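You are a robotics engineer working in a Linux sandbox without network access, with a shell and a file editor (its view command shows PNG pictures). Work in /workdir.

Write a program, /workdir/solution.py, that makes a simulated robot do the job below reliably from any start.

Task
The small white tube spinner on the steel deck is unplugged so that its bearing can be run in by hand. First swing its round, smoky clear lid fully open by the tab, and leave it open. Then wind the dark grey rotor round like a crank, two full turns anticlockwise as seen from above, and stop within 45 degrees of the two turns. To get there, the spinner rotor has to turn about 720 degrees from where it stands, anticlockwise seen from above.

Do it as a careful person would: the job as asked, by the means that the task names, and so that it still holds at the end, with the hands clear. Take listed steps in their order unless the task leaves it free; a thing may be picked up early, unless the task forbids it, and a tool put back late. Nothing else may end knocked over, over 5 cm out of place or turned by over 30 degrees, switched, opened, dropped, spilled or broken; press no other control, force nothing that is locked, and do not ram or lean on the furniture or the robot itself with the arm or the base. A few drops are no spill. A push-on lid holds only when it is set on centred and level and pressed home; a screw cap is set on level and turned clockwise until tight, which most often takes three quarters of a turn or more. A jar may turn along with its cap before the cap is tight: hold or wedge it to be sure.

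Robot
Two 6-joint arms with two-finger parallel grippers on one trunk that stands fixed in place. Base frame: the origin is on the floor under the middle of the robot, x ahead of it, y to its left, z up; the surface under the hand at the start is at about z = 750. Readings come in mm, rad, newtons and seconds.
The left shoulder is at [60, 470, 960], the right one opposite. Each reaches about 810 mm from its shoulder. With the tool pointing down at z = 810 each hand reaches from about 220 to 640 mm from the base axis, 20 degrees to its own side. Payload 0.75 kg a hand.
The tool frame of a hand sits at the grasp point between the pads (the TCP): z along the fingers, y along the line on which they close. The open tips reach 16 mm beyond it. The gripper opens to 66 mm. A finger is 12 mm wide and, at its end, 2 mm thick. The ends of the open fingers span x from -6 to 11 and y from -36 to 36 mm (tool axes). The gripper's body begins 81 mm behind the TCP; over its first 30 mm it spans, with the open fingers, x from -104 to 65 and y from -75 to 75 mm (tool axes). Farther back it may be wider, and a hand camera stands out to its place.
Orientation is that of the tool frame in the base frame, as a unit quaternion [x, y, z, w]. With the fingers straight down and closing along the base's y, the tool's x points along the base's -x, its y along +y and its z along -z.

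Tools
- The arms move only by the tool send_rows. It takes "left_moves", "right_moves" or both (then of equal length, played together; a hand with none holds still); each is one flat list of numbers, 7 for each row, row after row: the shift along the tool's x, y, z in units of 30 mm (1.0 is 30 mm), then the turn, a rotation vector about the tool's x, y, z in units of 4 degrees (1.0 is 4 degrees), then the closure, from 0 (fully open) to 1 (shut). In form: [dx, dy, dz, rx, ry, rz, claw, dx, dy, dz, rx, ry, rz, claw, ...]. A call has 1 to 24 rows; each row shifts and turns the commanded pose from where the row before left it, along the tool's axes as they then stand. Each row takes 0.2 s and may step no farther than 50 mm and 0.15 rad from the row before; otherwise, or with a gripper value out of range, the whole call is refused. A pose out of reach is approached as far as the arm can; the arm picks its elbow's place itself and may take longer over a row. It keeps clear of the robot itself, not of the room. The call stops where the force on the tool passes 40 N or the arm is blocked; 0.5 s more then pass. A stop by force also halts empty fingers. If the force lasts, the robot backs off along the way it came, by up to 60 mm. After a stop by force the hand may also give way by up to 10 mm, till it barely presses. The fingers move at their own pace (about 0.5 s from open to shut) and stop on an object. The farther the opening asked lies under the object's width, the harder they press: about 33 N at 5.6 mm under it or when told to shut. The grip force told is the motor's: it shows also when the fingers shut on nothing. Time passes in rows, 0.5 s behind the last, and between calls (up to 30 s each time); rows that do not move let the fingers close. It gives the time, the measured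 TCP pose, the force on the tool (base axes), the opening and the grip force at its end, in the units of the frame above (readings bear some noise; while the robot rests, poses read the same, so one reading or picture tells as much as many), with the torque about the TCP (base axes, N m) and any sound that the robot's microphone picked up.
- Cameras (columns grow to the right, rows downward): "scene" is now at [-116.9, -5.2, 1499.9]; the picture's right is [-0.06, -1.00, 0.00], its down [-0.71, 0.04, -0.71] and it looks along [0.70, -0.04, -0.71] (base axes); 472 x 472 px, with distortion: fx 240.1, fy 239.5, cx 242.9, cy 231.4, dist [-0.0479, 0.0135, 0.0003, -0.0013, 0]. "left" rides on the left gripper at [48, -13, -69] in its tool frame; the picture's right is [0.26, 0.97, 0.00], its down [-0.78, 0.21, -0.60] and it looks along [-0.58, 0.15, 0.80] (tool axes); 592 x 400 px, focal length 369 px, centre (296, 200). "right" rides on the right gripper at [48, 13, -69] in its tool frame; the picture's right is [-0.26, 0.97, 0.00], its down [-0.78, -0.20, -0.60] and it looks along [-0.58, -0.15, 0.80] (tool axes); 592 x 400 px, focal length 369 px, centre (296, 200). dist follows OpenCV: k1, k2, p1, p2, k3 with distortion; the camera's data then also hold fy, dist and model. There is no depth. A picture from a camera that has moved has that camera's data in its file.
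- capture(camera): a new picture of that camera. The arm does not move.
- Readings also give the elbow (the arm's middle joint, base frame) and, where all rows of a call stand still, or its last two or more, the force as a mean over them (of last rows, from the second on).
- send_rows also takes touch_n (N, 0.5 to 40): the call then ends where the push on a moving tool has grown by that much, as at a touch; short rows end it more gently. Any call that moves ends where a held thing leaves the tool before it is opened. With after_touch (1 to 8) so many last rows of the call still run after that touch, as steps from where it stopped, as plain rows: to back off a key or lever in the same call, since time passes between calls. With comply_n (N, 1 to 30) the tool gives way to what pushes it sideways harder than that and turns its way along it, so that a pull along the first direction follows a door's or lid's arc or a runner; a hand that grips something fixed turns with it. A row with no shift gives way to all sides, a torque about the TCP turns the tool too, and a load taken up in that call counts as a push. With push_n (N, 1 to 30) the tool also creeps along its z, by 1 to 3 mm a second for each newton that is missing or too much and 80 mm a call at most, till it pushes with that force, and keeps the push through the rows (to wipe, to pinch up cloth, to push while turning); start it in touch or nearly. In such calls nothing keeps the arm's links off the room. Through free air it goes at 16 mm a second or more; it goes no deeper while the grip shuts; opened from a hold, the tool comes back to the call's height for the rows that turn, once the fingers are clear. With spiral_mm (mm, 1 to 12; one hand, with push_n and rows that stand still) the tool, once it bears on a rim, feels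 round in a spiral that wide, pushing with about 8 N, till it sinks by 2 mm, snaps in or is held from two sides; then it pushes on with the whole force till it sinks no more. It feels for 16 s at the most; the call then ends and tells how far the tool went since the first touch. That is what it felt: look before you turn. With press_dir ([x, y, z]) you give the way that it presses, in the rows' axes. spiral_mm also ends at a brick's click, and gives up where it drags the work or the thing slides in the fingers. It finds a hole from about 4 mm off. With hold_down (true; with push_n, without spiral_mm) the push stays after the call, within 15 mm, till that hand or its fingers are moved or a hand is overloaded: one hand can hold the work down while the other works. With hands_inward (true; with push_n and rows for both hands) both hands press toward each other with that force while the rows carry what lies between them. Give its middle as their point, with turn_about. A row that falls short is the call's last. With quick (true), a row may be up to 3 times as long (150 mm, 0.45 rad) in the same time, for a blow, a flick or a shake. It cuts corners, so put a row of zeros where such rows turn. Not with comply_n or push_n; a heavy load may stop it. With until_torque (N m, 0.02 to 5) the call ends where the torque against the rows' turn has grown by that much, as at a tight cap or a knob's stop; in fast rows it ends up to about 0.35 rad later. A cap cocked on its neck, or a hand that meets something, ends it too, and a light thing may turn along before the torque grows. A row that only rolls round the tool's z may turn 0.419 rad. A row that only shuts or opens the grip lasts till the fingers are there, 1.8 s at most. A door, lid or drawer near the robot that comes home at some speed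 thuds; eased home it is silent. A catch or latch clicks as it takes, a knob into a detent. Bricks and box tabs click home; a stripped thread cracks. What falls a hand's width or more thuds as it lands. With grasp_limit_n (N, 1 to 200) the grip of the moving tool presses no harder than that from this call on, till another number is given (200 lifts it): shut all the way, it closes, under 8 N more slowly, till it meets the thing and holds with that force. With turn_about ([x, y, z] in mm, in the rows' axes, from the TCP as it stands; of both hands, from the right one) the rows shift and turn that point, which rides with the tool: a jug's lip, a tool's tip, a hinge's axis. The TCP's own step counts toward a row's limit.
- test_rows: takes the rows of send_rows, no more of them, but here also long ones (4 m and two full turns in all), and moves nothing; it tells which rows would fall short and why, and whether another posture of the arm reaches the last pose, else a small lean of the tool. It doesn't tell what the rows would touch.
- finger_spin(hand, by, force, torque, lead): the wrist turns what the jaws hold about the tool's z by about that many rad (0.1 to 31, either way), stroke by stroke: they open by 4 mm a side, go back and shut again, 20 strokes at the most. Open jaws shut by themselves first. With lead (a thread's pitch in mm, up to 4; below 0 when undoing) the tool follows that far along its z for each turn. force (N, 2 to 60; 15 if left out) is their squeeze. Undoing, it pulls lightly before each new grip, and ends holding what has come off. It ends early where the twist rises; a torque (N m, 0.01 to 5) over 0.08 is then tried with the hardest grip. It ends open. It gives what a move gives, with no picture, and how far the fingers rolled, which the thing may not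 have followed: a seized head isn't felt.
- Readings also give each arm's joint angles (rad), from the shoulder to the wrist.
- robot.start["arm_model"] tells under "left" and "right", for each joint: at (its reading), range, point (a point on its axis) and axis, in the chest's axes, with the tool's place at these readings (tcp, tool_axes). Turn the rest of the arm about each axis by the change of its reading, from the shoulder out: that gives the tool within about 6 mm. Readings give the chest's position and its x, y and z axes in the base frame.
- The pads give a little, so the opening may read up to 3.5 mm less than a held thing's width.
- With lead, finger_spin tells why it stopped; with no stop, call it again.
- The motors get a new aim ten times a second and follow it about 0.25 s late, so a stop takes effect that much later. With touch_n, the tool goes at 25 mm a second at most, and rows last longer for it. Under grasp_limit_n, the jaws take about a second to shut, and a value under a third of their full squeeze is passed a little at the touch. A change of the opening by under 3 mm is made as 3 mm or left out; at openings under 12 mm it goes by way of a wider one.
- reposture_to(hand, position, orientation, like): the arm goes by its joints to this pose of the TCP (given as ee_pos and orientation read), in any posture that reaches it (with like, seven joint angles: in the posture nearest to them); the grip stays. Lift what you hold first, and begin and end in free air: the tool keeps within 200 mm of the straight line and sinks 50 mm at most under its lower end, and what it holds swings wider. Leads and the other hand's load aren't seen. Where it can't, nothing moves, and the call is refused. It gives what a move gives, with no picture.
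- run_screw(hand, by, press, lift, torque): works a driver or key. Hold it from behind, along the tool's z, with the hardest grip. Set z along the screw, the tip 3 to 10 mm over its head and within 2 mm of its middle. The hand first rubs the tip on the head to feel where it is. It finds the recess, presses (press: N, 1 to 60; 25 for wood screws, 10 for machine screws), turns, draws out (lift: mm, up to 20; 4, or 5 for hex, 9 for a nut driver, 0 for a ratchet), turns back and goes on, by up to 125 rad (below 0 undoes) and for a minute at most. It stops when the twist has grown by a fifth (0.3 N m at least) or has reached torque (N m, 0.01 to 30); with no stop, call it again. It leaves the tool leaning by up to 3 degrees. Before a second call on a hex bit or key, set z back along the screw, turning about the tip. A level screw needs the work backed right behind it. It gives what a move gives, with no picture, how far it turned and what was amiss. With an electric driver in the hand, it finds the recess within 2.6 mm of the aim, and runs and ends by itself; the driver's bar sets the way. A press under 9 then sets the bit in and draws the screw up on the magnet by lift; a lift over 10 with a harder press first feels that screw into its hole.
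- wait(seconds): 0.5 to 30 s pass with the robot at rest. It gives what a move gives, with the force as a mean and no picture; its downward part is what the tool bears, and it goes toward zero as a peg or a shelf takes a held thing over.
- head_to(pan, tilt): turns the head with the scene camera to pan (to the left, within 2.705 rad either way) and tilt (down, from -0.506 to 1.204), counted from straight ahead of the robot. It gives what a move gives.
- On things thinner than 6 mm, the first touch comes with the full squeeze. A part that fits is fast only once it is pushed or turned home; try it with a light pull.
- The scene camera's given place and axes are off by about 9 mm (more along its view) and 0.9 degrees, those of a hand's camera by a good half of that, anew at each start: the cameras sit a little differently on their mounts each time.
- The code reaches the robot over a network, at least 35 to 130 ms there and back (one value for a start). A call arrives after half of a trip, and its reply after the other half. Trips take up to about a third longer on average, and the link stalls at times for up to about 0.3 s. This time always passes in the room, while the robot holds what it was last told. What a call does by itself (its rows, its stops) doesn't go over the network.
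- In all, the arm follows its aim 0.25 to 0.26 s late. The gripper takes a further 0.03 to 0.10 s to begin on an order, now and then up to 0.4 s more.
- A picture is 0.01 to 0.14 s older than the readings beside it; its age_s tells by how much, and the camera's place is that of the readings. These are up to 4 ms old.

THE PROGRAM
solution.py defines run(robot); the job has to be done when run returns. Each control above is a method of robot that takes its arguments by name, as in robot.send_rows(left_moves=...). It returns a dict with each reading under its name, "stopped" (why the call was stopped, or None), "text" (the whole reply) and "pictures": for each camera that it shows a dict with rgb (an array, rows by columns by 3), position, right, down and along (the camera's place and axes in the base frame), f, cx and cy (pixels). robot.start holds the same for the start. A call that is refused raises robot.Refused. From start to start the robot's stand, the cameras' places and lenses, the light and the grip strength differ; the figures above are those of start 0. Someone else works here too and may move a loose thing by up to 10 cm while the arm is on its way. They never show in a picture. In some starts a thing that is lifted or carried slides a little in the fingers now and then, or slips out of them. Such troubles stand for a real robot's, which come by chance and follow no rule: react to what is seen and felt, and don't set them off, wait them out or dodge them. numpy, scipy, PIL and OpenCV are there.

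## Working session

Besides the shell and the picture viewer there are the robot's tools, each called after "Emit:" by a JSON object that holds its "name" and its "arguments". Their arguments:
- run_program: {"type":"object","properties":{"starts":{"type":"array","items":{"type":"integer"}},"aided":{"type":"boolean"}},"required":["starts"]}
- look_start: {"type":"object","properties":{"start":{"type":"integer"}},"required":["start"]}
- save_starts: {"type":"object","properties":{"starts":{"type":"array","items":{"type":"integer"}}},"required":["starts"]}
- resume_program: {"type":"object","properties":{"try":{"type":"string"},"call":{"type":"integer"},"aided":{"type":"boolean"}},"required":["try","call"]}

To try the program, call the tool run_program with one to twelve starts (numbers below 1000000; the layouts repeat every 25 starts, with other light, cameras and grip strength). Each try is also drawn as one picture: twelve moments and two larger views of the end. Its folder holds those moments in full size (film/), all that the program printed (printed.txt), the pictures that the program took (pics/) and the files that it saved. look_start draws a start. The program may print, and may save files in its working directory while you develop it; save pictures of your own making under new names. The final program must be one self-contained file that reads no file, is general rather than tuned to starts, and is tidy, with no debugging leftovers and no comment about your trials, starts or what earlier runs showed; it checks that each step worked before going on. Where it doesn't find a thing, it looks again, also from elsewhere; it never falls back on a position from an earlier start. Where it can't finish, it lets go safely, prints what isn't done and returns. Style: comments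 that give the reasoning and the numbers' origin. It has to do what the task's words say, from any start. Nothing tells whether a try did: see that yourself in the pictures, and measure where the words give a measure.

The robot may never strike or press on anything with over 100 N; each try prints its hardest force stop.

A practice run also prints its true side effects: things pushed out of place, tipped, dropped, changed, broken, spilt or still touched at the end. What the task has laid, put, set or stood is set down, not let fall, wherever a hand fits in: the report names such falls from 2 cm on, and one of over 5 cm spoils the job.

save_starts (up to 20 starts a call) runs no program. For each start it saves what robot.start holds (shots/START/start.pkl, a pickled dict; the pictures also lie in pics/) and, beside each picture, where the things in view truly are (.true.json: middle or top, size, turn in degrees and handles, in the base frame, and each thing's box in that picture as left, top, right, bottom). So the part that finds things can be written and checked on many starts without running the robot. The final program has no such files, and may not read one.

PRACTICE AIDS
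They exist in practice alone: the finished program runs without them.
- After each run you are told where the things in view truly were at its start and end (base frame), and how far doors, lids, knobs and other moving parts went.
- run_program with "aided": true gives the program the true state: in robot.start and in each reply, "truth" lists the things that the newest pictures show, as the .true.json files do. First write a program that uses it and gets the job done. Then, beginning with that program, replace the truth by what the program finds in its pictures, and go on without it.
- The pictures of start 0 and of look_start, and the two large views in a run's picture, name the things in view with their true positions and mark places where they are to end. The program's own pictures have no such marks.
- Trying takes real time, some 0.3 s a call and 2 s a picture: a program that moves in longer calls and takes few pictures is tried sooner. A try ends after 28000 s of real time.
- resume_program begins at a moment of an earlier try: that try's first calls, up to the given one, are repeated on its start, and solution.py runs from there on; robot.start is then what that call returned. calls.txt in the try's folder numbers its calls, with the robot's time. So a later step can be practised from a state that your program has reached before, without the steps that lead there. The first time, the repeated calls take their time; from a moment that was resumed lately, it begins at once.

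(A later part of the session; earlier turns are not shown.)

Emit:
{"name": "run_program", "arguments": {"starts": [4,3,5,7,11,12], "aided": true}}

```text
start 4: the program ran to its end; ended at 239 s after 158 calls; force stops 0; side effects: none; picture: runs/009_start4/film.png
truly, at the start (base frame, mm): spinner lid middle [450.0, 97.0, 861.0], turned to -0.0 degrees (shut 0.0, open 105.0); spinner rotor middle [450.0, 100.0, 825.0], turned to 0.0 degrees (shut 0.0, open 360.0); spin button middle [490.0, 2.0, 819.0], slid to -0.0 (shut 0.0, open 3.0); tube spinner middle [450.0, 75.0, 781.0], turned -90.0 degrees; tube spinner plug middle [390.0, 350.0, 769.0], turned -84.0 degrees; tube spinner cord middle [400.0, 260.0, 764.0]; tube cap middle [566.0, -61.0, 797.0], turned -112.0 degrees; sample tube middle [566.0, -61.0, 775.0], turned -112.0 degrees; tube cap middle [570.0, -151.0, 797.0], turned -75.0 degrees; tube cap middle [603.0, -78.0, 797.0], turned -90.0 degrees; sample tube middle [570.0, -151.0, 775.0], turned -75.0 degrees; tube cap middle [620.0, -59.0, 797.0], turned -88.0 degrees; mixer start button middle [540.0, 470.0, 807.0], slid to -0.0 (shut 0.0, open 3.0); sample tube middle [603.0, -78.0, 775.0], turned -90.0 degrees; tube cap middle [621.0, -95.0, 797.0], turned -101.0 degrees; tube cap middle [622.0, -113.0, 797.0], turned -64.0 degrees
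truly, at the end (base frame, mm): spinner lid middle [445.0, 231.0, 873.0], turned to 105.0 degrees (shut 0.0, open 105.0); spinner rotor middle [448.0, 101.0, 825.0], turned to 717.9 degrees (shut 0.0, open 360.0); tube spinner plug middle [390.0, 350.0, 769.0], turned -84.0 degrees; tube spinner cord middle [396.0, 261.0, 764.0]; tube spinner middle [448.0, 76.0, 781.0], turned -89.0 degrees; tube cap middle [557.0, -253.0, 797.0], turned -120.0 degrees; sample tube middle [557.0, -253.0, 775.0], turned -120.0 degrees; tube cap middle [570.0, -151.0, 797.0], turned -75.0 degrees; tube cap middle [611.0, -258.0, 797.0], turned -83.0 degrees; sample tube middle [570.0, -151.0, 775.0], turned -75.0 degrees; mixer start button middle [540.0, 470.0, 807.0], slid to -0.0 (shut 0.0, open 3.0); tube cap middle [603.0, -347.0, 797.0], turned -96.0 degrees; tube rack middle [580.0, -300.0, 763.0], turned -95.0 degrees; expired sample tube middle [611.0, -258.0, 775.0], turned -83.0 degrees; sample tube middle [603.0, -347.0, 775.0], turned -96.0 degrees; tube cap middle [624.0, -149.0, 797.0], turned -77.0 degrees
truly, parts that move: spinner lid turns from 0 (shut) to 105 (open) degrees: -0 at the start, -0 to 105 on the way, 105 at the end; spinner rotor turns from 0 (shut) to 360 (open) degrees: 0 at the start, 0 to 717.9 on the way, 717.9 at the end; spin button slides from 0 (shut) to 3 (open) mm: -0 at the start, -0 to -0 on the way, -0 at the end; mixer start button slides from 0 (shut) to 3 (open) mm: -0 at the start, -0 to -0 on the way, -0 at the end; vortexer mode dial turns from 0 (shut) to 90 (open) degrees: 0 at the start, 0 to 0 on the way, 0 at the end; vortexer cup slides from 0 (shut) to 3 (open) mm: -0 at the start, -0 to -0 on the way, -0 at the end; mixer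 platform hood turns from 0 (shut) to 140 (open) degrees: -0 at the start, -0 to -0 on the way, -0 at the end; mixer platform slides from -5 (shut) to 5 (open) mm: 0 at the start, 0 to 0 on the way, 0 at the end
Backing off: the rotor is not to be seen.
Done: lid at 106 degrees, rotor wound by 718 degrees.

start 3: the program ran to its end; ended at 192 s after 141 calls; force stops 0; side effects: none; picture: runs/009_start3/film.png
truly, at the start (base frame, mm): spinner lid middle [500.0, -3.0, 861.0], turned to -0.0 degrees (shut 0.0, open 105.0); spinner rotor middle [500.0, 0.0, 825.0], turned to 0.0 degrees (shut 0.0, open 360.0); tube spinner cord middle [450.0, 160.0, 764.0]; tube spinner plug middle [440.0, 250.0, 769.0], turned -84.0 degrees; spin button middle [540.0, -98.0, 819.0], slid to -0.0 (shut 0.0, open 3.0); tube spinner middle [500.0, -25.0, 781.0], turned -90.0 degrees; tube cap middle [616.0, -161.0, 797.0], turned -112.0 degrees
truly, at the end (base frame, mm): spinner lid middle [499.0, 129.0, 874.0], turned to 103.8 degrees (shut 0.0, open 105.0); spinner rotor middle [500.0, 0.0, 825.0], turned to 720.3 degrees (shut 0.0, open 360.0); tube spinner plug middle [440.0, 250.0, 769.0], turned -84.0 degrees; tube spinner cord middle [450.0, 160.0, 764.0]; spin button middle [540.0, -98.0, 819.0], slid to -0.0 (shut 0.0, open 3.0); mixer platform hood middle [586.0, 481.0, 872.0], turned to -0.0 degrees (shut 0.0, open 140.0); tube cap middle [607.0, -353.0, 797.0], turned -120.0 degrees; tube spinner middle [500.0, -25.0, 781.0], turned -90.0 degrees; tube cap middle [620.0, -251.0, 797.0], turned -75.0 degrees; tube cap middle [616.0, -161.0, 797.0], turned -112.0 degrees
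truly, parts that move: spinner lid turns from 0 (shut) to 105 (open) degrees: -0 at the start, -0 to 104.9 on the way, 103.8 at the end; spinner rotor turns from 0 (shut) to 360 (open) degrees: 0 at the start, 0 to 720.3 on the way, 720.3 at the end; spin button slides from 0 (shut) to 3 (open) mm: -0 at the start, -0 to -0 on the way, -0 at the end; mixer start button slides from 0 (shut) to 3 (open) mm: -0 at the start, -0 to -0 on the way, -0 at the end; mixer platform hood turns from 0 (shut) to 140 (open) degrees: -0 at the start, -0 to -0 on the way, -0 at the end; vortexer mode dial turns from 0 (shut) to 90 (open) degrees: 0 at the start, 0 to 0 on the way, 0 at the end; vortexer cup slides from 0 (shut) to 3 (open) mm: -0 at the start, -0 to -0 on the way, -0 at the end; mixer platform slides from -5 (shut) to 5 (open) mm: 0 at the start, 0 to 0 on the way, 0 at the end
Backing off: the tab is not between the fingers.
Done: lid at 104 degrees, rotor wound by 720 degrees.

start 5: the program ran to its end; ended at 200 s after 143 calls; force stops 0; side effects: none; picture: runs/009_start5/film.png
truly, at the start (base frame, mm): spinner lid middle [450.0, 47.0, 861.0], turned to -0.0 degrees (shut 0.0, open 105.0); spinner rotor middle [450.0, 50.0, 825.0], turned to 0.0 degrees (shut 0.0, open 360.0); spin button middle [490.0, -48.0, 819.0], slid to -0.0 (shut 0.0, open 3.0); tube spinner middle [450.0, 25.0, 781.0], turned -90.0 degrees; tube cap middle [566.0, -112.0, 797.0], turned -112.0 degrees; tube spinner cord middle [400.0, 210.0, 764.0]; sample tube middle [566.0, -112.0, 775.0], turned -112.0 degrees; tube spinner plug middle [390.0, 300.0, 769.0], turned -84.0 degrees; tube cap middle [570.0, -201.0, 797.0], turned -75.0 degrees; tube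 cap middle [603.0, -128.0, 797.0], turned -90.0 degrees; sample tube middle [570.0, -201.0, 775.0], turned -75.0 degrees; tube cap middle [620.0, -109.0, 797.0], turned -88.0 degrees; sample tube middle [603.0, -128.0, 775.0], turned -90.0 degrees; tube cap middle [621.0, -145.0, 797.0], turned -101.0 degrees; vortexer mode dial middle [632.0, 42.0, 817.0], turned to 0.0 degrees (shut 0.0, open 90.0); tube cap middle [622.0, -163.0, 797.0], turned -64.0 degrees
truly, at the end (base frame, mm): spinner lid middle [439.0, 183.0, 873.0], turned to 105.0 degrees (shut 0.0, open 105.0); spinner rotor middle [446.0, 53.0, 825.0], turned to 719.3 degrees (shut 0.0, open 360.0); tube spinner plug middle [390.0, 301.0, 769.0], turned -86.0 degrees; tube spinner cord middle [392.0, 214.0, 764.0]; tube cap middle [557.0, -303.0, 797.0], turned -120.0 degrees; tube spinner middle [447.0, 28.0, 781.0], turned -87.0 degrees; tube cap middle [570.0, -201.0, 797.0], turned -75.0 degrees; sample tube middle [557.0, -303.0, 775.0], turned -120.0 degrees; sample tube middle [570.0, -201.0, 775.0], turned -75.0 degrees; tube cap middle [566.0, -112.0, 797.0], turned -112.0 degrees; mixer platform hood middle [536.0, 531.0, 872.0], turned to -0.0 degrees (shut 0.0, open 140.0); tube cap middle [611.0, -308.0, 797.0], turned -83.0 degrees; sample tube middle [566.0, -112.0, 775.0], turned -112.0 degrees; tube rack middle [580.0, -350.0, 763.0], turned -95.0 degrees; tube cap middle [603.0, -128.0, 797.0], turned -90.0 degrees; tube cap middle [624.0, -199.0, 797.0], turned -77.0 degrees
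truly, parts that move: spinner lid turns from 0 (shut) to 105 (open) degrees: -0 at the start, -0 to 105 on the way, 105 at the end; spinner rotor turns from 0 (shut) to 360 (open) degrees: 0 at the start, -0.1 to 719.3 on the way, 719.3 at the end; spin button slides from 0 (shut) to 3 (open) mm: -0 at the start, -0 to -0 on the way, -0 at the end; vortexer mode dial turns from 0 (shut) to 90 (open) degrees: 0 at the start, 0 to 0 on the way, 0 at the end; mixer start button slides from 0 (shut) to 3 (open) mm: -0 at the start, -0 to -0 on the way, -0 at the end; mixer platform hood turns from 0 (shut) to 140 (open) degrees: -0 at the start, -0 to -0 on the way, -0 at the end; vortexer cup slides from 0 (shut) to 3 (open) mm: -0 at the start, -0 to -0 on the way, -0 at the end; mixer platform slides from -5 (shut) to 5 (open) mm: 0 at the start, 0 to 0 on the way, 0 at the end
Done: lid at 105 degrees, rotor wound by 719 degrees.

start 7: the program ran to its end; ended at 196 s after 142 calls; force stops 0; side effects: none; picture: runs/009_start7/film.png
truly, at the start (base frame, mm): spinner lid middle [450.0, 97.0, 861.0], turned to -0.0 degrees (shut 0.0, open 105.0); spinner rotor middle [450.0, 100.0, 825.0], turned to 0.0 degrees (shut 0.0, open 360.0); tube spinner cord middle [400.0, 260.0, 764.0]; tube spinner plug middle [390.0, 350.0, 769.0], turned -84.0 degrees; spin button middle [490.0, 2.0, 819.0], slid to -0.0 (shut 0.0, open 3.0); tube spinner middle [450.0, 75.0, 781.0], turned -90.0 degrees; tube cap middle [566.0, -62.0, 797.0], turned -112.0 degrees; vortexer mode dial middle [632.0, 92.0, 817.0], turned to 0.0 degrees (shut 0.0, open 90.0); sample tube middle [566.0, -62.0, 775.0], turned -112.0 degrees; tube cap middle [570.0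, -151.0, 797.0], turned -75.0 degrees; tube cap middle [603.0, -78.0, 797.0], turned -90.0 degrees; sample tube middle [570.0, -151.0, 775.0], turned -75.0 degrees; tube cap middle [620.0, -59.0, 797.0], turned -88.0 degrees; sample tube middle [603.0, -78.0, 775.0], turned -90.0 degrees; tube cap middle [621.0, -95.0, 797.0], turned -101.0 degrees; tube cap middle [622.0, -113.0, 797.0], turned -64.0 degrees
truly, at the end (base frame, mm): spinner lid middle [451.0, 230.0, 873.0], turned to 105.0 degrees (shut 0.0, open 105.0); spinner rotor middle [450.0, 100.0, 825.0], turned to 719.6 degrees (shut 0.0, open 360.0); tube spinner plug middle [390.0, 350.0, 769.0], turned -84.0 degrees; tube spinner cord middle [400.0, 260.0, 764.0]; tube spinner middle [450.0, 75.0, 781.0], turned -90.0 degrees; tube cap middle [557.0, -253.0, 797.0], turned -120.0 degrees; sample tube middle [557.0, -253.0, 775.0], turned -120.0 degrees; tube cap middle [570.0, -151.0, 797.0], turned -75.0 degrees; sample tube middle [570.0, -151.0, 775.0], turned -75.0 degrees; tube cap middle [611.0, -258.0, 797.0], turned -83.0 degrees; tube cap middle [603.0, -347.0, 797.0], turned -96.0 degrees; tube rack middle [580.0, -300.0, 763.0], turned -95.0 degrees; expired sample tube middle [611.0, -258.0, 775.0], turned -83.0 degrees; sample tube middle [603.0, -347.0, 775.0], turned -96.0 degrees
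truly, parts that move: spinner lid turns from 0 (shut) to 105 (open) degrees: -0 at the start, -0 to 105 on the way, 105 at the end; spinner rotor turns from 0 (shut) to 360 (open) degrees: 0 at the start, 0 to 719.6 on the way, 719.6 at the end; spin button slides from 0 (shut) to 3 (open) mm: -0 at the start, -0 to -0 on the way, -0 at the end; vortexer mode dial turns from 0 (shut) to 90 (open) degrees: 0 at the start, 0 to 0 on the way, 0 at the end; vortexer cup slides from 0 (shut) to 3 (open) mm: -0 at the start, -0 to -0 on the way, -0 at the end; mixer platform hood turns from 0 (shut) to 140 (open) degrees: -0 at the start, -0 to -0 on the way, -0 at the end; mixer platform slides from -5 (shut) to 5 (open) mm: 0 at the start, 0 to 0 on the way, 0 at the end; store button slides from 0 (shut) to 3 (open) mm: -0 at the start, -0 to -0 on the way, -0 at the end
Done: lid at 105 degrees, rotor wound by 719 degrees.

start 11: the program ran to its end; ended at 194 s after 140 calls; force stops 0; side effects: none; picture: runs/009_start11/film.png
truly, at the start (base frame, mm): spinner lid middle [450.0, 47.0, 861.0], turned to -0.0 degrees (shut 0.0, open 105.0); spinner rotor middle [450.0, 50.0, 825.0], turned to 0.0 degrees (shut 0.0, open 360.0); spin button middle [490.0, -48.0, 819.0], slid to -0.0 (shut 0.0, open 3.0); tube spinner middle [450.0, 25.0, 781.0], turned -90.0 degrees; tube spinner cord middle [400.0, 210.0, 764.0]; tube spinner plug middle [390.0, 300.0, 769.0], turned -84.0 degrees; tube cap middle [566.0, -112.0, 797.0], turned -112.0 degrees; sample tube middle [566.0, -112.0, 775.0], turned -112.0 degrees; tube cap middle [570.0, -201.0, 797.0], turned -75.0 degrees; tube cap middle [603.0, -128.0, 797.0], turned -90.0 degrees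; sample tube middle [570.0, -201.0, 775.0], turned -75.0 degrees; tube cap middle [620.0, -109.0, 797.0], turned -88.0 degrees; sample tube middle [603.0, -128.0, 775.0], turned -90.0 degrees; tube cap middle [621.0, -145.0, 797.0], turned -101.0 degrees; mixer start button middle [540.0, 420.0, 807.0], slid to -0.0 (shut 0.0, open 3.0); vortexer mode dial middle [632.0, 42.0, 817.0], turned to 0.0 degrees (shut 0.0, open 90.0)
truly, at the end (base frame, mm): spinner lid middle [450.0, 180.0, 873.0], turned to 105.0 degrees (shut 0.0, open 105.0); spinner rotor middle [450.0, 50.0, 825.0], turned to 721.2 degrees (shut 0.0, open 360.0); tube spinner plug middle [390.0, 300.0, 769.0], turned -84.0 degrees; tube spinner cord middle [400.0, 210.0, 764.0]; tube cap middle [557.0, -303.0, 797.0], turned -120.0 degrees; tube cap middle [570.0, -201.0, 797.0], turned -75.0 degrees; sample tube middle [557.0, -303.0, 775.0], turned -120.0 degrees; tube spinner middle [450.0, 25.0, 781.0], turned -90.0 degrees; mixer platform hood middle [536.0, 531.0, 872.0], turned to -0.0 degrees (shut 0.0, open 140.0); sample tube middle [570.0, -201.0, 775.0], turned -75.0 degrees; tube cap middle [566.0, -112.0, 797.0], turned -112.0 degrees; tube cap middle [611.0, -308.0, 797.0], turned -83.0 degrees; sample tube middle [566.0, -112.0, 775.0], turned -112.0 degrees; tube rack middle [580.0, -350.0, 763.0], turned -95.0 degrees; tube cap middle [603.0, -128.0, 797.0], turned -90.0 degrees; tube cap middle [624.0, -199.0, 797.0], turned -77.0 degrees
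truly, parts that move: spinner lid turns from 0 (shut) to 105 (open) degrees: -0 at the start, -0 to 105 on the way, 105 at the end; spinner rotor turns from 0 (shut) to 360 (open) degrees: 0 at the start, 0 to 721.2 on the way, 721.2 at the end; spin button slides from 0 (shut) to 3 (open) mm: -0 at the start, -0 to -0 on the way, -0 at the end; mixer start button slides from 0 (shut) to 3 (open) mm: -0 at the start, -0 to -0 on the way, -0 at the end; vortexer mode dial turns from 0 (shut) to 90 (open) degrees: 0 at the start, 0 to 0 on the way, 0 at the end; mixer platform hood turns from 0 (shut) to 140 (open) degrees: -0 at the start, -0 to -0 on the way, -0 at the end; vortexer cup slides from 0 (shut) to 3 (open) mm: -0 at the start, -0 to -0 on the way, -0 at the end; mixer platform slides from -5 (shut) to 5 (open) mm: 0 at the start, 0 to 0 on the way, 0 at the end
Done: lid at 105 degrees, rotor wound by 721 degrees.

start 12: the program ran to its end; ended at 196 s after 143 calls; force stops 0; side effects: none; picture: runs/009_start12/film.png
truly, at the start (base frame, mm): spinner lid middle [450.0, 47.0, 861.0], turned to -0.0 degrees (shut 0.0, open 105.0); spinner rotor middle [450.0, 50.0, 825.0], turned to 0.0 degrees (shut 0.0, open 360.0); tube spinner plug middle [390.0, 300.0, 769.0], turned -84.0 degrees; tube spinner cord middle [400.0, 210.0, 764.0]; spin button middle [490.0, -48.0, 819.0], slid to -0.0 (shut 0.0, open 3.0); tube spinner middle [450.0, 25.0, 781.0], turned -90.0 degrees; mixer start button middle [540.0, 420.0, 807.0], slid to -0.0 (shut 0.0, open 3.0); mixer platform hood middle [536.0, 531.0, 872.0], turned to -0.0 degrees (shut 0.0, open 140.0); tube cap middle [566.0, -111.0, 797.0], turned -112.0 degrees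; sample tube middle [566.0, -111.0, 775.0], turned -112.0 degrees; tube cap middle [570.0, -201.0, 797.0], turned -75.0 degrees; vortexer mode dial middle [632.0, 42.0, 817.0], turned to 0.0 degrees (shut 0.0, open 90.0); tube cap middle [603.0, -128.0, 797.0], turned -90.0 degrees; sample tube middle [570.0, -201.0, 775.0], turned -75.0 degrees; tube cap middle [620.0, -109.0, 797.0], turned -88.0 degrees; mixer platform middle [558.0, 550.0, 822.0], slid to 0.0 (shut -5.0, open 5.0)
truly, at the end (base frame, mm): spinner lid middle [450.0, 180.0, 873.0], turned to 105.0 degrees (shut 0.0, open 105.0); spinner rotor middle [450.0, 50.0, 825.0], turned to 722.1 degrees (shut 0.0, open 360.0); tube spinner plug middle [390.0, 300.0, 769.0], turned -84.0 degrees; tube spinner cord middle [400.0, 210.0, 764.0]; tube cap middle [557.0, -303.0, 797.0], turned -120.0 degrees; tube spinner middle [450.0, 25.0, 781.0], turned -90.0 degrees; tube cap middle [570.0, -201.0, 797.0], turned -75.0 degrees; mixer platform hood middle [536.0, 531.0, 872.0], turned to -0.0 degrees (shut 0.0, open 140.0); sample tube middle [557.0, -303.0, 775.0], turned -120.0 degrees; sample tube middle [570.0, -201.0, 775.0], turned -75.0 degrees; tube cap middle [566.0, -111.0, 797.0], turned -112.0 degrees; tube cap middle [611.0, -308.0, 797.0], turned -83.0 degrees; sample tube middle [566.0, -111.0, 775.0], turned -112.0 degrees; tube cap middle [603.0, -128.0, 797.0], turned -90.0 degrees; tube rack middle [580.0, -350.0, 763.0], turned -95.0 degrees
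truly, parts that move: spinner lid turns from 0 (shut) to 105 (open) degrees: -0 at the start, -0 to 105 on the way, 105 at the end; spinner rotor turns from 0 (shut) to 360 (open) degrees: 0 at the start, 0 to 722.1 on the way, 722.1 at the end; spin button slides from 0 (shut) to 3 (open) mm: -0 at the start, -0 to -0 on the way, -0 at the end; mixer start button slides from 0 (shut) to 3 (open) mm: -0 at the start, -0 to -0 on the way, -0 at the end; mixer platform hood turns from 0 (shut) to 140 (open) degrees: -0 at the start, -0 to -0 on the way, -0 at the end; vortexer mode dial turns from 0 (shut) to 90 (open) degrees: 0 at the start, 0 to 0 on the way, 0 at the end; mixer platform slides from -5 (shut) to 5 (open) mm: 0 at the start, 0 to 0 on the way, 0 at the end; vortexer cup slides from 0 (shut) to 3 (open) mm: -0 at the start, -0 to -0 on the way, -0 at the end
Done: lid at 105 degrees, rotor wound by 722 degrees.
```

```bash
cd /workdir && sed -n 1,62p runs/009_start3/log.txt | cut -c1-230
```

```text
#0 fit s=1.00 [192   0   0] [192   0   0] lid 0.0 rotor 0.0 TRUE lid -0.0 rotor 0.0 at [500.0, 0.0, 812.0] yaw -90.0 tilt 0
#0 fit s=1.00 [146   0   0] [146   0   0] lid 0.0 rotor 0.0 TRUE lid -0.0 rotor 0.0 at [500.0, 0.0, 812.0] yaw -90.0 tilt 0
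#1 t=3 l err [0.1 0.2 2.5] dq [-5 -7 -1  6 -3 -9] way [0 0 1 1 0 0] lead [ -2 -24  10   1  -7  -2] F [9.3, -11.5, 6.8] T 0.39 gap 66.0 0.0
#2 t=5 r err [-2.3  0.2  2.6] dq [ -2 -15   5   9  -6  -3] way [0 0 1 1 0 0] lead [ -3 -19   8   1  -6  -3] F [8.4, 9.8, 7.0] T 0.39 gap 66.0 0.0
#4 fit s=0.93 [35 50  0] [36 55  0] lid 0.1 rotor 0.0 TRUE lid -0.0 rotor 0.0 at [500.0, 0.0, 812.0] yaw -90.0 tilt 0
#4 fit s=0.90 [36 47  0] [36 55  0] lid 0.1 rotor 0.0 TRUE lid -0.0 rotor 0.0 at [500.0, 0.0, 812.0] yaw -90.0 tilt 0
#4 fit s=0.90 [36 47  0] [36 55  0] lid 0.1 rotor 0.0 TRUE lid -0.0 rotor 0.0 at [500.0, 0.0, 812.0] yaw -90.0 tilt 0
#4 fit s=0.93 [35 50  0] [36 55  0] lid 0.1 rotor 0.0 TRUE lid -0.0 rotor 0.0 at [500.0, 0.0, 812.0] yaw -90.0 tilt 0
#4 fit s=0.55 [16 25  0] [21 53  0] lid -0.0 rotor 0.0 TRUE lid -0.0 rotor 0.0 at [500.0, 0.0, 812.0] yaw -90.0 tilt 0
#6 t=18 l err [-0.7 -0.3  1.6] dq [ 1 -3 -1  4 -2 -6] way [1 1 0 0 0 0] lead [ 3 12 -8 -7 -7  0] F [-6.2, 17.9, 1.6] T 0.43 gap 66.0 0.0
#7 fit s=0.79 [ 47 158   0] [ 79 181   0] lid 0.3 rotor 0.0 TRUE lid -0.0 rotor 0.0 at [500.0, 0.0, 812.0] yaw -90.0 tilt 0
   look left frame-true [-2.2  3.5 -6.5] moved [-23.6  -5.   -8.3] yaw 0.5 skew(base) [-0.  -0.9 -0. ] tcp [-117.3  -44.9  154.9] q [1.26, 0.59, 1.45, -1.39, 0.88, -2.34]
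#8 t=27 l err [ 0.3 -1.3 -2. ] dq [ 1  4 -7  2 -8 -1] way [0 1 0 0 1 0] lead [-2  9 -6 -7  6  0] F [-7.7, 18.3, 7.7] T 0.43 gap 66.0 0.0
#9 fit s=0.69 [114  61   0] [116 137   0] lid -0.2 rotor 0.0 TRUE lid -0.0 rotor 0.0 at [500.0, 0.0, 812.0] yaw -90.0 tilt 0
   look left frame-true [ 0.9  8.5 -5.1] moved [3.1 5.1 1.4] yaw 0.8 skew(base) [ 0.8 -1.5 -0. ] tcp [-60.5 -73.6  57.2] q [1.2, 1.05, 1.21, -1.98, 1.09, -2.35]
#11 t=30 l err [-0.2 -1.5 -3.1] dq [  0   8 -12   5  -6  -5] way [0 1 0 1 0 0] lead [-2  4 -1  0 -5  1] F [-11.7, 20.8, 8.4] T 0.38 gap 30.0 0.0
#12 t=30 l err [-0.1 -1.8 -3.4] dq [  0  11 -12   4  -7  -5] way [0 0 1 0 1 1] lead [ -2 -30  15  -8   8   7] F [8.8, -19.6, -8.4] T 0.18 gap 30.0 0.1
#13 t=31 l err [-0.   0.7 -5. ] dq [ 0  9 -5  0 -1 -2] way [0 0 1 0 1 1] lead [ -3 -35  17  -8   8   8] F [5.1, -12.0, -7.6] T 0.45 gap 30.0 0.1
#14 t=32 l err [-0.1  0.8 -4.7] dq [ 0  9 -5  0 -1 -5] way [0 0 1 0 1 1] lead [ -3 -40  19  -9   8   9] F [6.1, -10.9, -8.7] T 0.24 gap 30.0 0.0
#16 t=36 l err [ 0.6 -1.  -3.1] dq [ -1   8 -10   5  -8 -16] way [0 0 1 0 1 1] lead [ -3 -40  19  -9   8   9] F [11.1, -22.9, -12.0] T 0.29 gap 6.5 19.3
#17 t=38 l err [ 1.4  1.7 -0.8] dq [-4 -5  4 -1 -6 -5] way [0 0 1 0 1 1] lead [ -3 -40  19  -9   8   9] F [10.9, -20.5, -11.0] T 0.32 gap 6.5 18.9
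#18 t=39 l err [ 1.5  2.3 -1. ] dq [-5 -4  5 -1 -5  0] way [0 0 1 0 1 1] lead [ -3 -40  19  -9   8   9] F [11.7, -18.9, -9.9] T 0.40 gap 6.5 19.4
#19 t=41 l err [ 1.9  3.1 -1.6] dq [-8 -5  8 -3 -8  1] way [0 0 1 0 1 1] lead [ -3 -40  19  -9   8   9] F [12.0, -16.3, -11.8] T 0.33 gap 6.7 19.8
#20 t=43 l err [ 2.1  2.6 -2.3] dq [-7  0  2 -1 -5 -2] way [0 0 1 0 1 1] lead [ -3 -40  19  -9   8   9] F [11.0, -15.9, -12.4] T 0.50 gap 6.6 19.5
#21 t=45 l err [ 2.   4.1 -3.3] dq [ -7  -3   7   5 -11   3] way [0 0 1 1 1 1] lead [ -3 -40  19   0   8   9] F [12.0, -14.5, -15.8] T 0.45 gap 6.7 20.4
#22 t=46 l err [ 0.9  2.4 -3.2] dq [ -4  -4   7   3 -14  -2] way [0 1 1 1 1 1] lead [-3  4 19  0  8  9] F [7.4, -5.6, 2.6] T 0.39 gap 6.9 19.9
#24 t=50 l err [0.8 1.  2.6] dq [-3 -8  2 -3 -1  4] way [1 1 1 1 1 1] lead [ 5  9 18  1  8  8] F [4.0, -4.4, 5.3] T 0.49 gap 29.9 0.0
#26 fit s=0.73 [ 46 119  43] [ 58 175  52] lid 101.8 rotor -0.4 TRUE lid 101.3 rotor -0.0 at [500.0, 0.0, 812.0] yaw -90.0 tilt 0
   look left frame-true [ 4.7  9.8 -5.1] moved [ 3.8  1.3 -0. ] yaw 1.5 skew(base) [-0.8 -0.3  0. ] tcp [-111.4  151.2  114. ] q [1.17, 0.7, 2.07, -1.99, 1.67, -0.15]
#27 t=53 l err [-1.7  1.2  3.8] dq [  2 -11   8  -3   3  10] way [0 0 0 1 0 0] lead [ -4 -34  -4   2  -6  -1] F [-2.3, 1.6, -9.4] T 0.31 gap 65.9 0.0
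#28 fit s=0.58 [27 94 16] [ 39 174  22] lid 101.9 rotor 0.3 TRUE lid 101.3 rotor -0.0 at [500.0, 0.0, 812.0] yaw -90.0 tilt 0
   look left frame-true [ 6.3  5.5 -8.1] moved [ 1.6 -4.3 -2.9] yaw 0.8 skew(base) [-0.1 -1.7 -0. ] tcp [-63.9 157.1 140.6] q [1.04, 0.45, 2.07, -1.96, 1.2, -0.37]
#30 t=58 l err [-1.3 -2.1  1.8] dq [ 3 -1 -1 -3  3  8] way [0 1 0 0 0 0] lead [-5  9 -4 -8 -7 -3] F [-14.2, 12.1, 7.8] T 0.31 gap 29.8 0.0
#31 t=59 l err [ 0.1 -2.3  1.9] dq [ 2 -1 -7  0 -1  6] way [0 1 0 1 0 0] lead [-6 10 -1  2 -6 -5] F [-12.9, 12.5, 7.6] T 0.25 gap 29.8 0.0
#32 t=60 l err [0.1 1.1 0.3] dq [-2 -3  2  2 -3 15] way [0 1 1 1 0 0] lead [-5 12 18  1 -5 -9] F [-0.9, -4.2, 8.4] T 0.75 gap 29.6 0.0
#35 t=70 l err [0.5 3.3 3.1] dq [ -5 -14  11  -8  -4   7] way [1 0 1 1 1 1] lead [  7 -26  13   3   9   6] F [7.8, -12.2, -9.3] T 0.44 gap 29.8 0.0
PRINT Backing off: the tab is not between the fingers.
#37 t=72 l err [-2.1  0.7 -0.7] dq [ 4 -6  7  0 -4 -7] way [1 0 0 1 0 0] lead [  6 -22  -4   3  -5  -7] F [-0.8, 1.6, -9.7] T 0.38 gap 65.8 0.1
#39 t=79 l err [-1.4  2.7  0.1] dq [-5 -5  4  2  4 -4] way [0 0 0 1 1 1] lead [ -3 -19  -5   3   8   7] F [0.0, -1.9, -8.0] T 0.38 gap 65.8 0.1
#40 t=80 r err [ 0.2 -1.7  1.6] dq [-7 -8  2  1 -1 -3] way [0 1 0 0 1 1] lead [  0  15 -10  -6   4   7] F [-8.8, -7.5, -8.2] T 0.39 gap 66.0 0.1
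#42 fit s=0.89 [64 43 69] [66 52 80] lid 102.4 rotor 0.2 TRUE lid 102.1 rotor -0.0 at [500.0, 0.0, 812.0] yaw -90.0 tilt 0
#42 fit s=0.89 [64 43 69] [66 52 80] lid 102.4 rotor 0.2 TRUE lid 102.1 rotor -0.0 at [500.0, 0.0, 812.0] yaw -90.0 tilt 0
#42 fit s=0.89 [64 43 69] [66 52 80] lid 102.4 rotor 0.1 TRUE lid 102.1 rotor -0.0 at [500.0, 0.0, 812.0] yaw -90.0 tilt 0
#42 fit s=0.74 [47 47 50] [65 52 80] lid 102.3 rotor -0.7 TRUE lid 102.1 rotor -0.0 at [500.0, 0.0, 812.0] yaw -90.0 tilt 0
#42 fit s=0.35 [21 13 32] [62 51 79] lid 102.1 rotor -3.6 TRUE lid 102.1 rotor -0.0 at [500.0, 0.0, 812.0] yaw -90.0 tilt 0
#43 t=85 l err [-1.4  2.8 -0.4] dq [ -1  -3   6   1   6 -10] way [1 1 0 0 0 0] lead [ 6 13 -8 -8 -6 -4] F [-9.3, 13.9, -3.0] T 0.41 gap 65.8 0.1
#44 fit s=0.86 [ 99 105  89] [113 129 100] lid 101.9 rotor -0.2 TRUE lid 102.1 rotor -0.0 at [500.0, 0.0, 812.0] yaw -90.0 tilt 0
   look left frame-true [-0.7 -0.9 -1.2] moved [-22.3 -10.6  -3.8] yaw 0.6 skew(base) [ 1.3 -0.8 -0. ] tcp [-140.4  111.4  179.4] q [0.93, 0.2, 1.58, -0.12, 1.08, 0.16]
#45 t=89 r err [ 1.2  0.7 -1.9] dq [ -2  10 -13  -2   7   0] way [1 1 0 0 0 0] lead [ 5  9 -4 -6 -8 -3] F [-15.7, -20.1, -6.7] T 0.38 gap 66.0 0.0
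#46 fit s=0.92 [102  92  98] [104 116  98] lid 101.9 rotor -0.1 TRUE lid 102.1 rotor -0.0 at [500.0, 0.0, 812.0] yaw -90.0 tilt 0
   look right frame-true [-1.9  3.5  2.7] moved [-23.5  -6.2   0. ] yaw -1.4 skew(base) [-2.1  0.9  0. ] tcp [-64.9 -19.8 197.6] q [0.89, 0.65, 0.78, -0.01, 1.4, 0.03]
#47 t=91 r err [ 0.7  0.9 -0.1] dq [ -2   6 -11   3   5  -6] way [0 1 1 1 0 0] lead [ 1  5 13  0 -9 -2] F [1.7, 1.7, 5.3] T 0.41 gap 66.0 0.0
#48 t=94 r err [-0.4  0.8 -2.4] dq [ 0  6 -5  4  2 -3] way [0 0 1 0 0 1] lead [  2 -23  15  -7 -10   8] F [14.4, 16.1, 2.8] T 0.39 gap 66.0 0.0
#49 t=96 r err [-2.2 -0.8 -4.1] dq [ 2  0  8 -2  1  9] way [0 1 1 0 0 1] lead [  1   5  12  -6 -10   5] F [2.0, 3.0, 3.5] T 0.40 gap 66.0 0.1
#50 fit s=0.86 [118  48 128] [118  93 131] lid 102.3 rotor -0.4 TRUE lid 102.1 rotor -0.0 at [500.0, 0.0, 812.0] yaw -90.0 tilt 0
   look right frame-true [-2.1  5.6  3.3] moved [-0.2  2.1  0.6] yaw -0.7 skew(base) [-2.4  0.8  0. ] tcp [ -3.8 -26.8 103.7] q [0.86, 0.76, 0.92, -0.19, 1.08, 0.03]
#51 t=98 r err [-1.6  1.  -0.7] dq [ 2  0 -2  2  5 -1] way [0 1 1 1 0 0] lead [  0   5  12  -1 -11  -1] F [1.3, 3.0, 5.9] T 0.40 gap 66.0 0.1
#52 t=101 r err [-1.3  0.1 -2.8] dq [-1  2  5  6 -1 -4] way [0 1 1 1 0 0] lead [  0   4  10  -2 -11   0] F [-4.8, -4.1, 2.5] T 0.35 gap 66.0 0.1
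#53 t=103 r err [ 0.4  0.7 -0.7] dq [-2  5 -7  3  2 -6] way [0 0 0 1 1 0] lead [  1 -26  -1  -3   4   1] F [9.0, 9.8, -1.5] T 0.38 gap 66.0 0.1
#54 t=106 r err [-1.7 -2.2 -9.6] dq [-2  9 11  2  2  3] way [0 0 0 1 1 1] lead [  2 -31  -6  -3   3   5] F [-0.2, -1.1, -8.4] T 0.37 gap 66.0 0.1
#55 fit s=0.90 [128 129 132] [128 167 137] lid 101.9 rotor -0.0 TRUE lid 102.1 rotor -0.0 at [500.0, 0.0, 812.0] yaw -90.0 tilt 0
   look right frame-true [-2.6  3.5  3.8] moved [-0.6 -2.1  0.5] yaw -1.7 skew(base) [-1.7  0.3 -0. ] tcp [-52.4  24.7  98.2] q [0.85, 0.78, 0.92, 0.22, 1.04, -0.02]
```

```bash
cd /workdir && grep -n "fit s=\|PRINT" runs/009_start4/log.txt | cut -c1-150 | sed -n 8,60p; for s in 3 4 5 7 11 12; do echo start $s; grep "fit s=" runs/009_start$s/log.txt | awk '{printf "%s%s ", $1, substr($3,2)}'; echo; done
```

```text
11:#7 fit s=0.88 [ 67 138   0] [ 70 164   0] lid 0.2 rotor 0.0 TRUE lid -0.0 rotor 0.0 at [450.0, 100.0, 812.0] yaw -90.0 tilt 0
14:#9 fit s=0.72 [88 96  0] [ 89 167   0] lid -0.0 rotor 0.0 TRUE lid -0.0 rotor 0.0 at [450.0, 100.0, 812.0] yaw -90.0 tilt 0
17:#11 fit s=0.71 [125 117   0] [130 211   0] lid -0.1 rotor 0.0 TRUE lid -0.0 rotor 0.0 at [450.0, 100.0, 812.0] yaw -90.0 tilt 0
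28:#25 fit s=0.74 [ 36 124  19] [ 44 173  24] lid 103.4 rotor -0.9 TRUE lid 101.5 rotor -0.0 at [448.0, 101.0, 812.0] yaw -89.0 tilt 0
33:#31 fit s=0.97 [66 49 76] [66 53 77] lid 103.3 rotor 1.1 TRUE lid 101.5 rotor -0.0 at [448.0, 101.0, 812.0] yaw -89.0 tilt 0
34:#31 fit s=0.97 [66 49 76] [66 53 77] lid 103.3 rotor 1.1 TRUE lid 101.5 rotor -0.0 at [448.0, 101.0, 812.0] yaw -89.0 tilt 0
35:#31 fit s=0.97 [66 49 75] [66 53 78] lid 103.3 rotor 1.1 TRUE lid 101.5 rotor -0.0 at [448.0, 101.0, 812.0] yaw -89.0 tilt 0
36:#31 fit s=0.39 [27 12 39] [67 54 77] lid 103.5 rotor 4.0 TRUE lid 101.5 rotor -0.0 at [448.0, 101.0, 812.0] yaw -89.0 tilt 0
37:#31 fit s=0.68 [39 18 74] [64 53 76] lid 103.5 rotor -20.5 TRUE lid 101.5 rotor -0.0 at [448.0, 101.0, 812.0] yaw -89.0 tilt 0
39:#34 fit s=0.87 [144  77  86] [145 100 107] lid 101.1 rotor -0.1 TRUE lid 101.5 rotor -0.0 at [448.0, 101.0, 812.0] yaw -89.0 tilt 0
42:#36 fit s=0.94 [148  73  86] [149  85  93] lid 101.2 rotor 0.1 TRUE lid 101.5 rotor -0.0 at [448.0, 101.0, 812.0] yaw -89.0 tilt 0
47:#40 fit s=0.95 [133   7 154] [134  10 164] lid 101.1 rotor -0.1 TRUE lid 101.5 rotor -0.0 at [448.0, 101.0, 812.0] yaw -89.0 tilt 0
53:#45 fit s=0.94 [132  98  95] [133 117  98] lid 101.4 rotor -0.0 TRUE lid 101.5 rotor -0.0 at [448.0, 101.0, 812.0] yaw -89.0 tilt 0
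57:#48 fit s=0.96 [182  54 135] [182  66 139] lid 101.2 rotor -0.2 TRUE lid 101.5 rotor -0.0 at [448.0, 101.0, 812.0] yaw -89.0 tilt 0
63:#54 fit s=0.94 [117   6  47] [117  11  53] lid 101.1 rotor 23.8 TRUE lid 101.5 rotor 23.8 at [448.0, 101.0, 812.0] yaw -89.0 tilt 0
67:#57 fit s=0.96 [125   0  46] [125   0  53] lid 101.1 rotor 54.4 TRUE lid 101.6 rotor 54.6 at [448.0, 101.0, 812.0] yaw -89.0 tilt 0
71:#60 fit s=0.98 [134   0  28] [136   0  30] lid 101.1 rotor 81.5 TRUE lid 101.7 rotor 82.7 at [448.0, 101.0, 812.0] yaw -89.0 tilt 0
75:#63 fit s=0.96 [143   0  42] [145   0  48] lid 101.1 rotor 107.9 TRUE lid 101.8 rotor 108.2 at [448.0, 101.0, 812.0] yaw -89.0 tilt 0
79:#66 fit s=0.98 [145   0  46] [146   0  48] lid 101.1 rotor 144.7 TRUE lid 101.8 rotor 144.8 at [448.0, 101.0, 812.0] yaw -89.0 tilt 0
83:#69 fit s=0.93 [139   1  66] [142   1  79] lid 101.1 rotor 171.3 TRUE lid 101.9 rotor 171.6 at [448.0, 101.0, 812.0] yaw -89.0 tilt 0
87:#72 fit s=0.93 [140  15  78] [148  15  88] lid 101.1 rotor 197.8 TRUE lid 104.5 rotor 198.1 at [448.0, 101.0, 812.0] yaw -89.0 tilt 0
91:#75 fit s=0.92 [139  13  82] [147  14  93] lid 101.1 rotor 229.9 TRUE lid 104.6 rotor 229.8 at [448.0, 101.0, 812.0] yaw -89.0 tilt 0
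95:#78 fit s=0.92 [137  12  82] [141  18  92] lid 101.1 rotor 256.5 TRUE lid 104.7 rotor 256.7 at [448.0, 101.0, 812.0] yaw -89.0 tilt 0
99:#81 fit s=0.93 [141  14  63] [142  24  69] lid 101.0 rotor 282.6 TRUE lid 104.7 rotor 282.7 at [448.0, 101.0, 812.0] yaw -89.0 tilt 0
103:#84 fit s=0.93 [143   9  49] [145  13  58] lid 101.1 rotor 313.0 TRUE lid 104.8 rotor 312.7 at [448.0, 101.0, 812.0] yaw -89.0 tilt 0
107:#87 fit s=0.94 [127  12  48] [130  13  56] lid 101.1 rotor 351.4 TRUE lid 104.9 rotor 351.0 at [448.0, 101.0, 812.0] yaw -89.0 tilt 0
111:#90 fit s=0.93 [116   9  54] [117  15  60] lid 101.1 rotor 381.4 TRUE lid 105.0 rotor 381.6 at [448.0, 101.0, 812.0] yaw -89.0 tilt 0
115:#93 fit s=0.86 [115   0   9] [118   0  26] lid 101.1 rotor 389.0 TRUE lid 105.0 rotor 418.9 at [448.0, 101.0, 812.0] yaw -89.0 tilt 0
118:PRINT Backing off: the rotor is not to be seen.
121:#99 fit s=0.83 [71 46 52] [71 54 78] lid 101.9 rotor 414.2 TRUE lid 105.0 rotor 419.0 at [448.0, 101.0, 812.0] yaw -89.0 tilt 0
122:#99 fit s=0.64 [44  9 75] [68 53 78] lid 101.6 rotor 398.8 TRUE lid 105.0 rotor 419.0 at [448.0, 101.0, 812.0] yaw -89.0 tilt 0
123:#99 fit s=0.93 [71 41 75] [71 53 78] lid 101.9 rotor 417.2 TRUE lid 105.0 rotor 419.0 at [448.0, 101.0, 812.0] yaw -89.0 tilt 0
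124:#99 fit s=0.58 [38  3 76] [70 54 77] lid 101.3 rotor 389.8 TRUE lid 105.0 rotor 419.0 at [448.0, 101.0, 812.0] yaw -89.0 tilt 0
125:#99 fit s=0.41 [21 25 34] [67 54 77] lid 101.3 rotor 392.4 TRUE lid 105.0 rotor 419.0 at [448.0, 101.0, 812.0] yaw -89.0 tilt 0
127:#102 fit s=0.88 [140  78  88] [144 100 104] lid 105.5 rotor 419.1 TRUE lid 105.0 rotor 419.0 at [448.0, 101.0, 812.0] yaw -89.0 tilt 0
130:#104 fit s=0.93 [153  51  81] [154  64  90] lid 105.2 rotor 419.0 TRUE lid 105.0 rotor 419.0 at [448.0, 101.0, 812.0] yaw -89.0 tilt 0
135:#108 fit s=0.98 [184  14 139] [188  18 139] lid 105.5 rotor 418.9 TRUE lid 105.0 rotor 419.0 at [448.0, 101.0, 812.0] yaw -89.0 tilt 0
141:#113 fit s=0.90 [111 128 117] [111 167 118] lid 105.0 rotor 418.9 TRUE lid 105.0 rotor 419.0 at [448.0, 101.0, 812.0] yaw -89.0 tilt 0
145:#116 fit s=0.94 [202  52 126] [202  71 130] lid 105.2 rotor 419.0 TRUE lid 105.0 rotor 419.0 at [448.0, 101.0, 812.0] yaw -89.0 tilt 0
151:#122 fit s=0.91 [132   9  52] [134  15  62] lid 105.4 rotor 439.9 TRUE lid 105.0 rotor 439.2 at [448.0, 101.0, 812.0] yaw -89.0 tilt 0
155:#125 fit s=0.93 [114  11  53] [117  15  59] lid 105.5 rotor 472.7 TRUE lid 105.0 rotor 473.0 at [448.0, 101.0, 812.0] yaw -89.0 tilt 0
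159:#128 fit s=0.94 [120   0  51] [123   0  58] lid 105.5 rotor 504.0 TRUE lid 105.0 rotor 504.2 at [448.0, 101.0, 812.0] yaw -89.0 tilt 0
163:#131 fit s=0.96 [139   0  37] [141   0  42] lid 105.5 rotor 526.8 TRUE lid 105.0 rotor 528.0 at [448.0, 101.0, 812.0] yaw -89.0 tilt 0
167:#134 fit s=0.96 [145   0  51] [147   0  57] lid 105.5 rotor 558.5 TRUE lid 105.0 rotor 559.0 at [448.0, 101.0, 812.0] yaw -89.0 tilt 0
171:#137 fit s=0.96 [146   0  56] [148   0  63] lid 105.5 rotor 591.4 TRUE lid 105.0 rotor 591.4 at [448.0, 101.0, 812.0] yaw -89.0 tilt 0
175:#140 fit s=0.95 [143   3  87] [145   3  97] lid 105.5 rotor 615.2 TRUE lid 105.0 rotor 615.4 at [448.0, 101.0, 812.0] yaw -89.0 tilt 0
179:#143 fit s=0.96 [145  19  89] [147  19  98] lid 105.4 rotor 645.1 TRUE lid 105.0 rotor 645.1 at [448.0, 101.0, 812.0] yaw -89.0 tilt 0
183:#146 fit s=0.93 [143  13  86] [150  16  94] lid 105.4 rotor 678.9 TRUE lid 105.0 rotor 678.7 at [448.0, 101.0, 812.0] yaw -89.0 tilt 0
187:#149 fit s=0.91 [143  15  82] [146  25  93] lid 105.4 rotor 705.5 TRUE lid 105.0 rotor 705.4 at [448.0, 101.0, 812.0] yaw -89.0 tilt 0
191:#152 fit s=0.90 [141  13  79] [145  24  89] lid 105.4 rotor 718.2 TRUE lid 105.0 rotor 717.8 at [448.0, 101.0, 812.0] yaw -89.0 tilt 0
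195:#155 fit s=0.88 [145  81  89] [146 105 107] lid 105.6 rotor 717.9 TRUE lid 105.0 rotor 717.9 at [448.0, 101.0, 812.0] yaw -89.0 tilt 0
197:PRINT Done: lid at 106 degrees, rotor wound by 718 degrees.
start 3
#0=1.00 #0=1.00 #4=0.93 #4=0.90 #4=0.90 #4=0.93 #4=0.55 #7=0.79 #9=0.69 #26=0.73 #28=0.58 #42=0.89 #42=0.89 #42=0.89 #42=0.74 #42=0.35 #44=0.86 #46=0.92 #50=0.86 #55=0.90 #58=0.92 #64=0.90 #67=0.89 #70=0.88 #73=0.90 #76=0.88 #79=0.89 #82=0.87 #85=0.85 #88=0.84 #91=0.86 #94=0.86 #97=0.86 #100=0.88 #103=0.87 #106=0.84 #109=0.85 #112=0.85 #115=0.84 #118=0.83 #121=0.80 #124=0.79 #127=0.84 #130=0.85 #133=0.85 #136=0.86 #139=0.81 
start 4
#0=0.81 #0=0.95 #4=0.96 #4=0.95 #4=0.96 #4=0.59 #4=0.55 #7=0.88 #9=0.72 #11=0.71 #25=0.74 #31=0.97 #31=0.97 #31=0.97 #31=0.39 #31=0.68 #34=0.87 #36=0.94 #40=0.95 #45=0.94 #48=0.96 #54=0.94 #57=0.96 #60=0.98 #63=0.96 #66=0.98 #69=0.93 #72=0.93 #75=0.92 #78=0.92 #81=0.93 #84=0.93 #87=0.94 #90=0.93 #93=0.86 #99=0.83 #99=0.64 #99=0.93 #99=0.58 #99=0.41 #102=0.88 #104=0.93 #108=0.98 #113=0.90 #116=0.94 #122=0.91 #125=0.93 #128=0.94 #131=0.96 #134=0.96 #137=0.96 #140=0.95 #143=0.96 #146=0.93 #149=0.91 #152=0.90 #155=0.88 
start 5
#0=0.94 #0=0.99 #4=0.96 #4=0.96 #4=0.96 #4=0.60 #4=0.58 #7=0.89 #9=0.70 #11=0.63 #25=0.62 #27=0.68 #36=0.68 #42=0.94 #42=0.94 #42=0.39 #42=0.61 #42=0.33 #45=0.90 #47=0.94 #51=0.98 #56=0.92 #59=0.93 #65=0.93 #68=0.99 #71=0.98 #74=0.96 #77=0.96 #80=0.95 #83=0.94 #86=0.93 #89=0.95 #92=0.94 #95=0.95 #98=0.93 #101=0.94 #104=0.97 #107=0.98 #110=0.97 #113=0.97 #116=0.94 #119=0.94 #122=0.95 #125=0.94 #128=0.97 #131=0.95 #134=0.94 #137=0.94 #140=0.88 
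start 7
#0=0.89 #0=0.96 #4=0.97 #4=0.97 #4=0.97 #4=0.65 #4=0.61 #7=0.90 #9=0.73 #11=0.72 #25=0.78 #27=0.76 #35=0.72 #41=0.96 #41=0.96 #41=0.96 #41=0.64 #41=0.40 #44=0.87 #46=0.93 #50=0.96 #55=0.95 #58=0.96 #64=0.91 #67=0.97 #70=0.97 #73=0.95 #76=0.97 #79=0.94 #82=0.93 #85=0.93 #88=0.92 #91=0.93 #94=0.93 #97=0.92 #100=0.91 #103=0.97 #106=0.97 #109=0.96 #112=0.98 #115=0.94 #118=0.94 #121=0.95 #124=0.91 #127=0.92 #130=0.94 #133=0.92 #136=0.92 #139=0.87 
start 11
#0=0.94 #0=0.98 #4=0.94 #4=0.94 #4=0.94 #4=0.94 #4=0.60 #7=0.89 #9=0.76 #23=0.66 #25=0.63 #33=0.72 #39=0.94 #39=0.94 #39=0.94 #39=0.94 #39=0.94 #42=0.89 #44=0.97 #48=0.97 #53=0.95 #56=0.98 #62=0.94 #65=0.90 #68=0.97 #71=0.96 #74=0.99 #77=0.93 #80=0.93 #83=0.93 #86=0.90 #89=0.95 #92=0.94 #95=0.93 #98=0.93 #101=0.91 #104=0.97 #107=0.94 #110=0.97 #113=0.93 #116=0.92 #119=0.92 #122=0.91 #125=0.94 #128=0.93 #131=0.91 #134=0.95 #137=0.91 
start 12
#0=0.94 #0=0.96 #4=0.94 #4=0.94 #4=0.94 #4=0.94 #4=0.94 #7=0.91 #9=0.68 #11=0.67 #25=0.75 #27=0.66 #35=0.73 #41=0.96 #41=0.96 #41=0.96 #41=0.96 #41=0.96 #44=0.92 #46=0.95 #50=0.97 #55=0.95 #58=0.99 #64=0.90 #67=0.94 #70=0.99 #73=0.98 #76=1.00 #79=0.93 #82=0.93 #85=0.95 #88=0.93 #91=0.95 #94=0.94 #97=0.95 #100=0.91 #103=0.93 #106=0.99 #109=0.99 #112=0.97 #115=0.92 #118=0.93 #121=0.94 #124=0.93 #127=0.95 #130=0.95 #133=0.95 #136=0.94 #139=0.92 
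```

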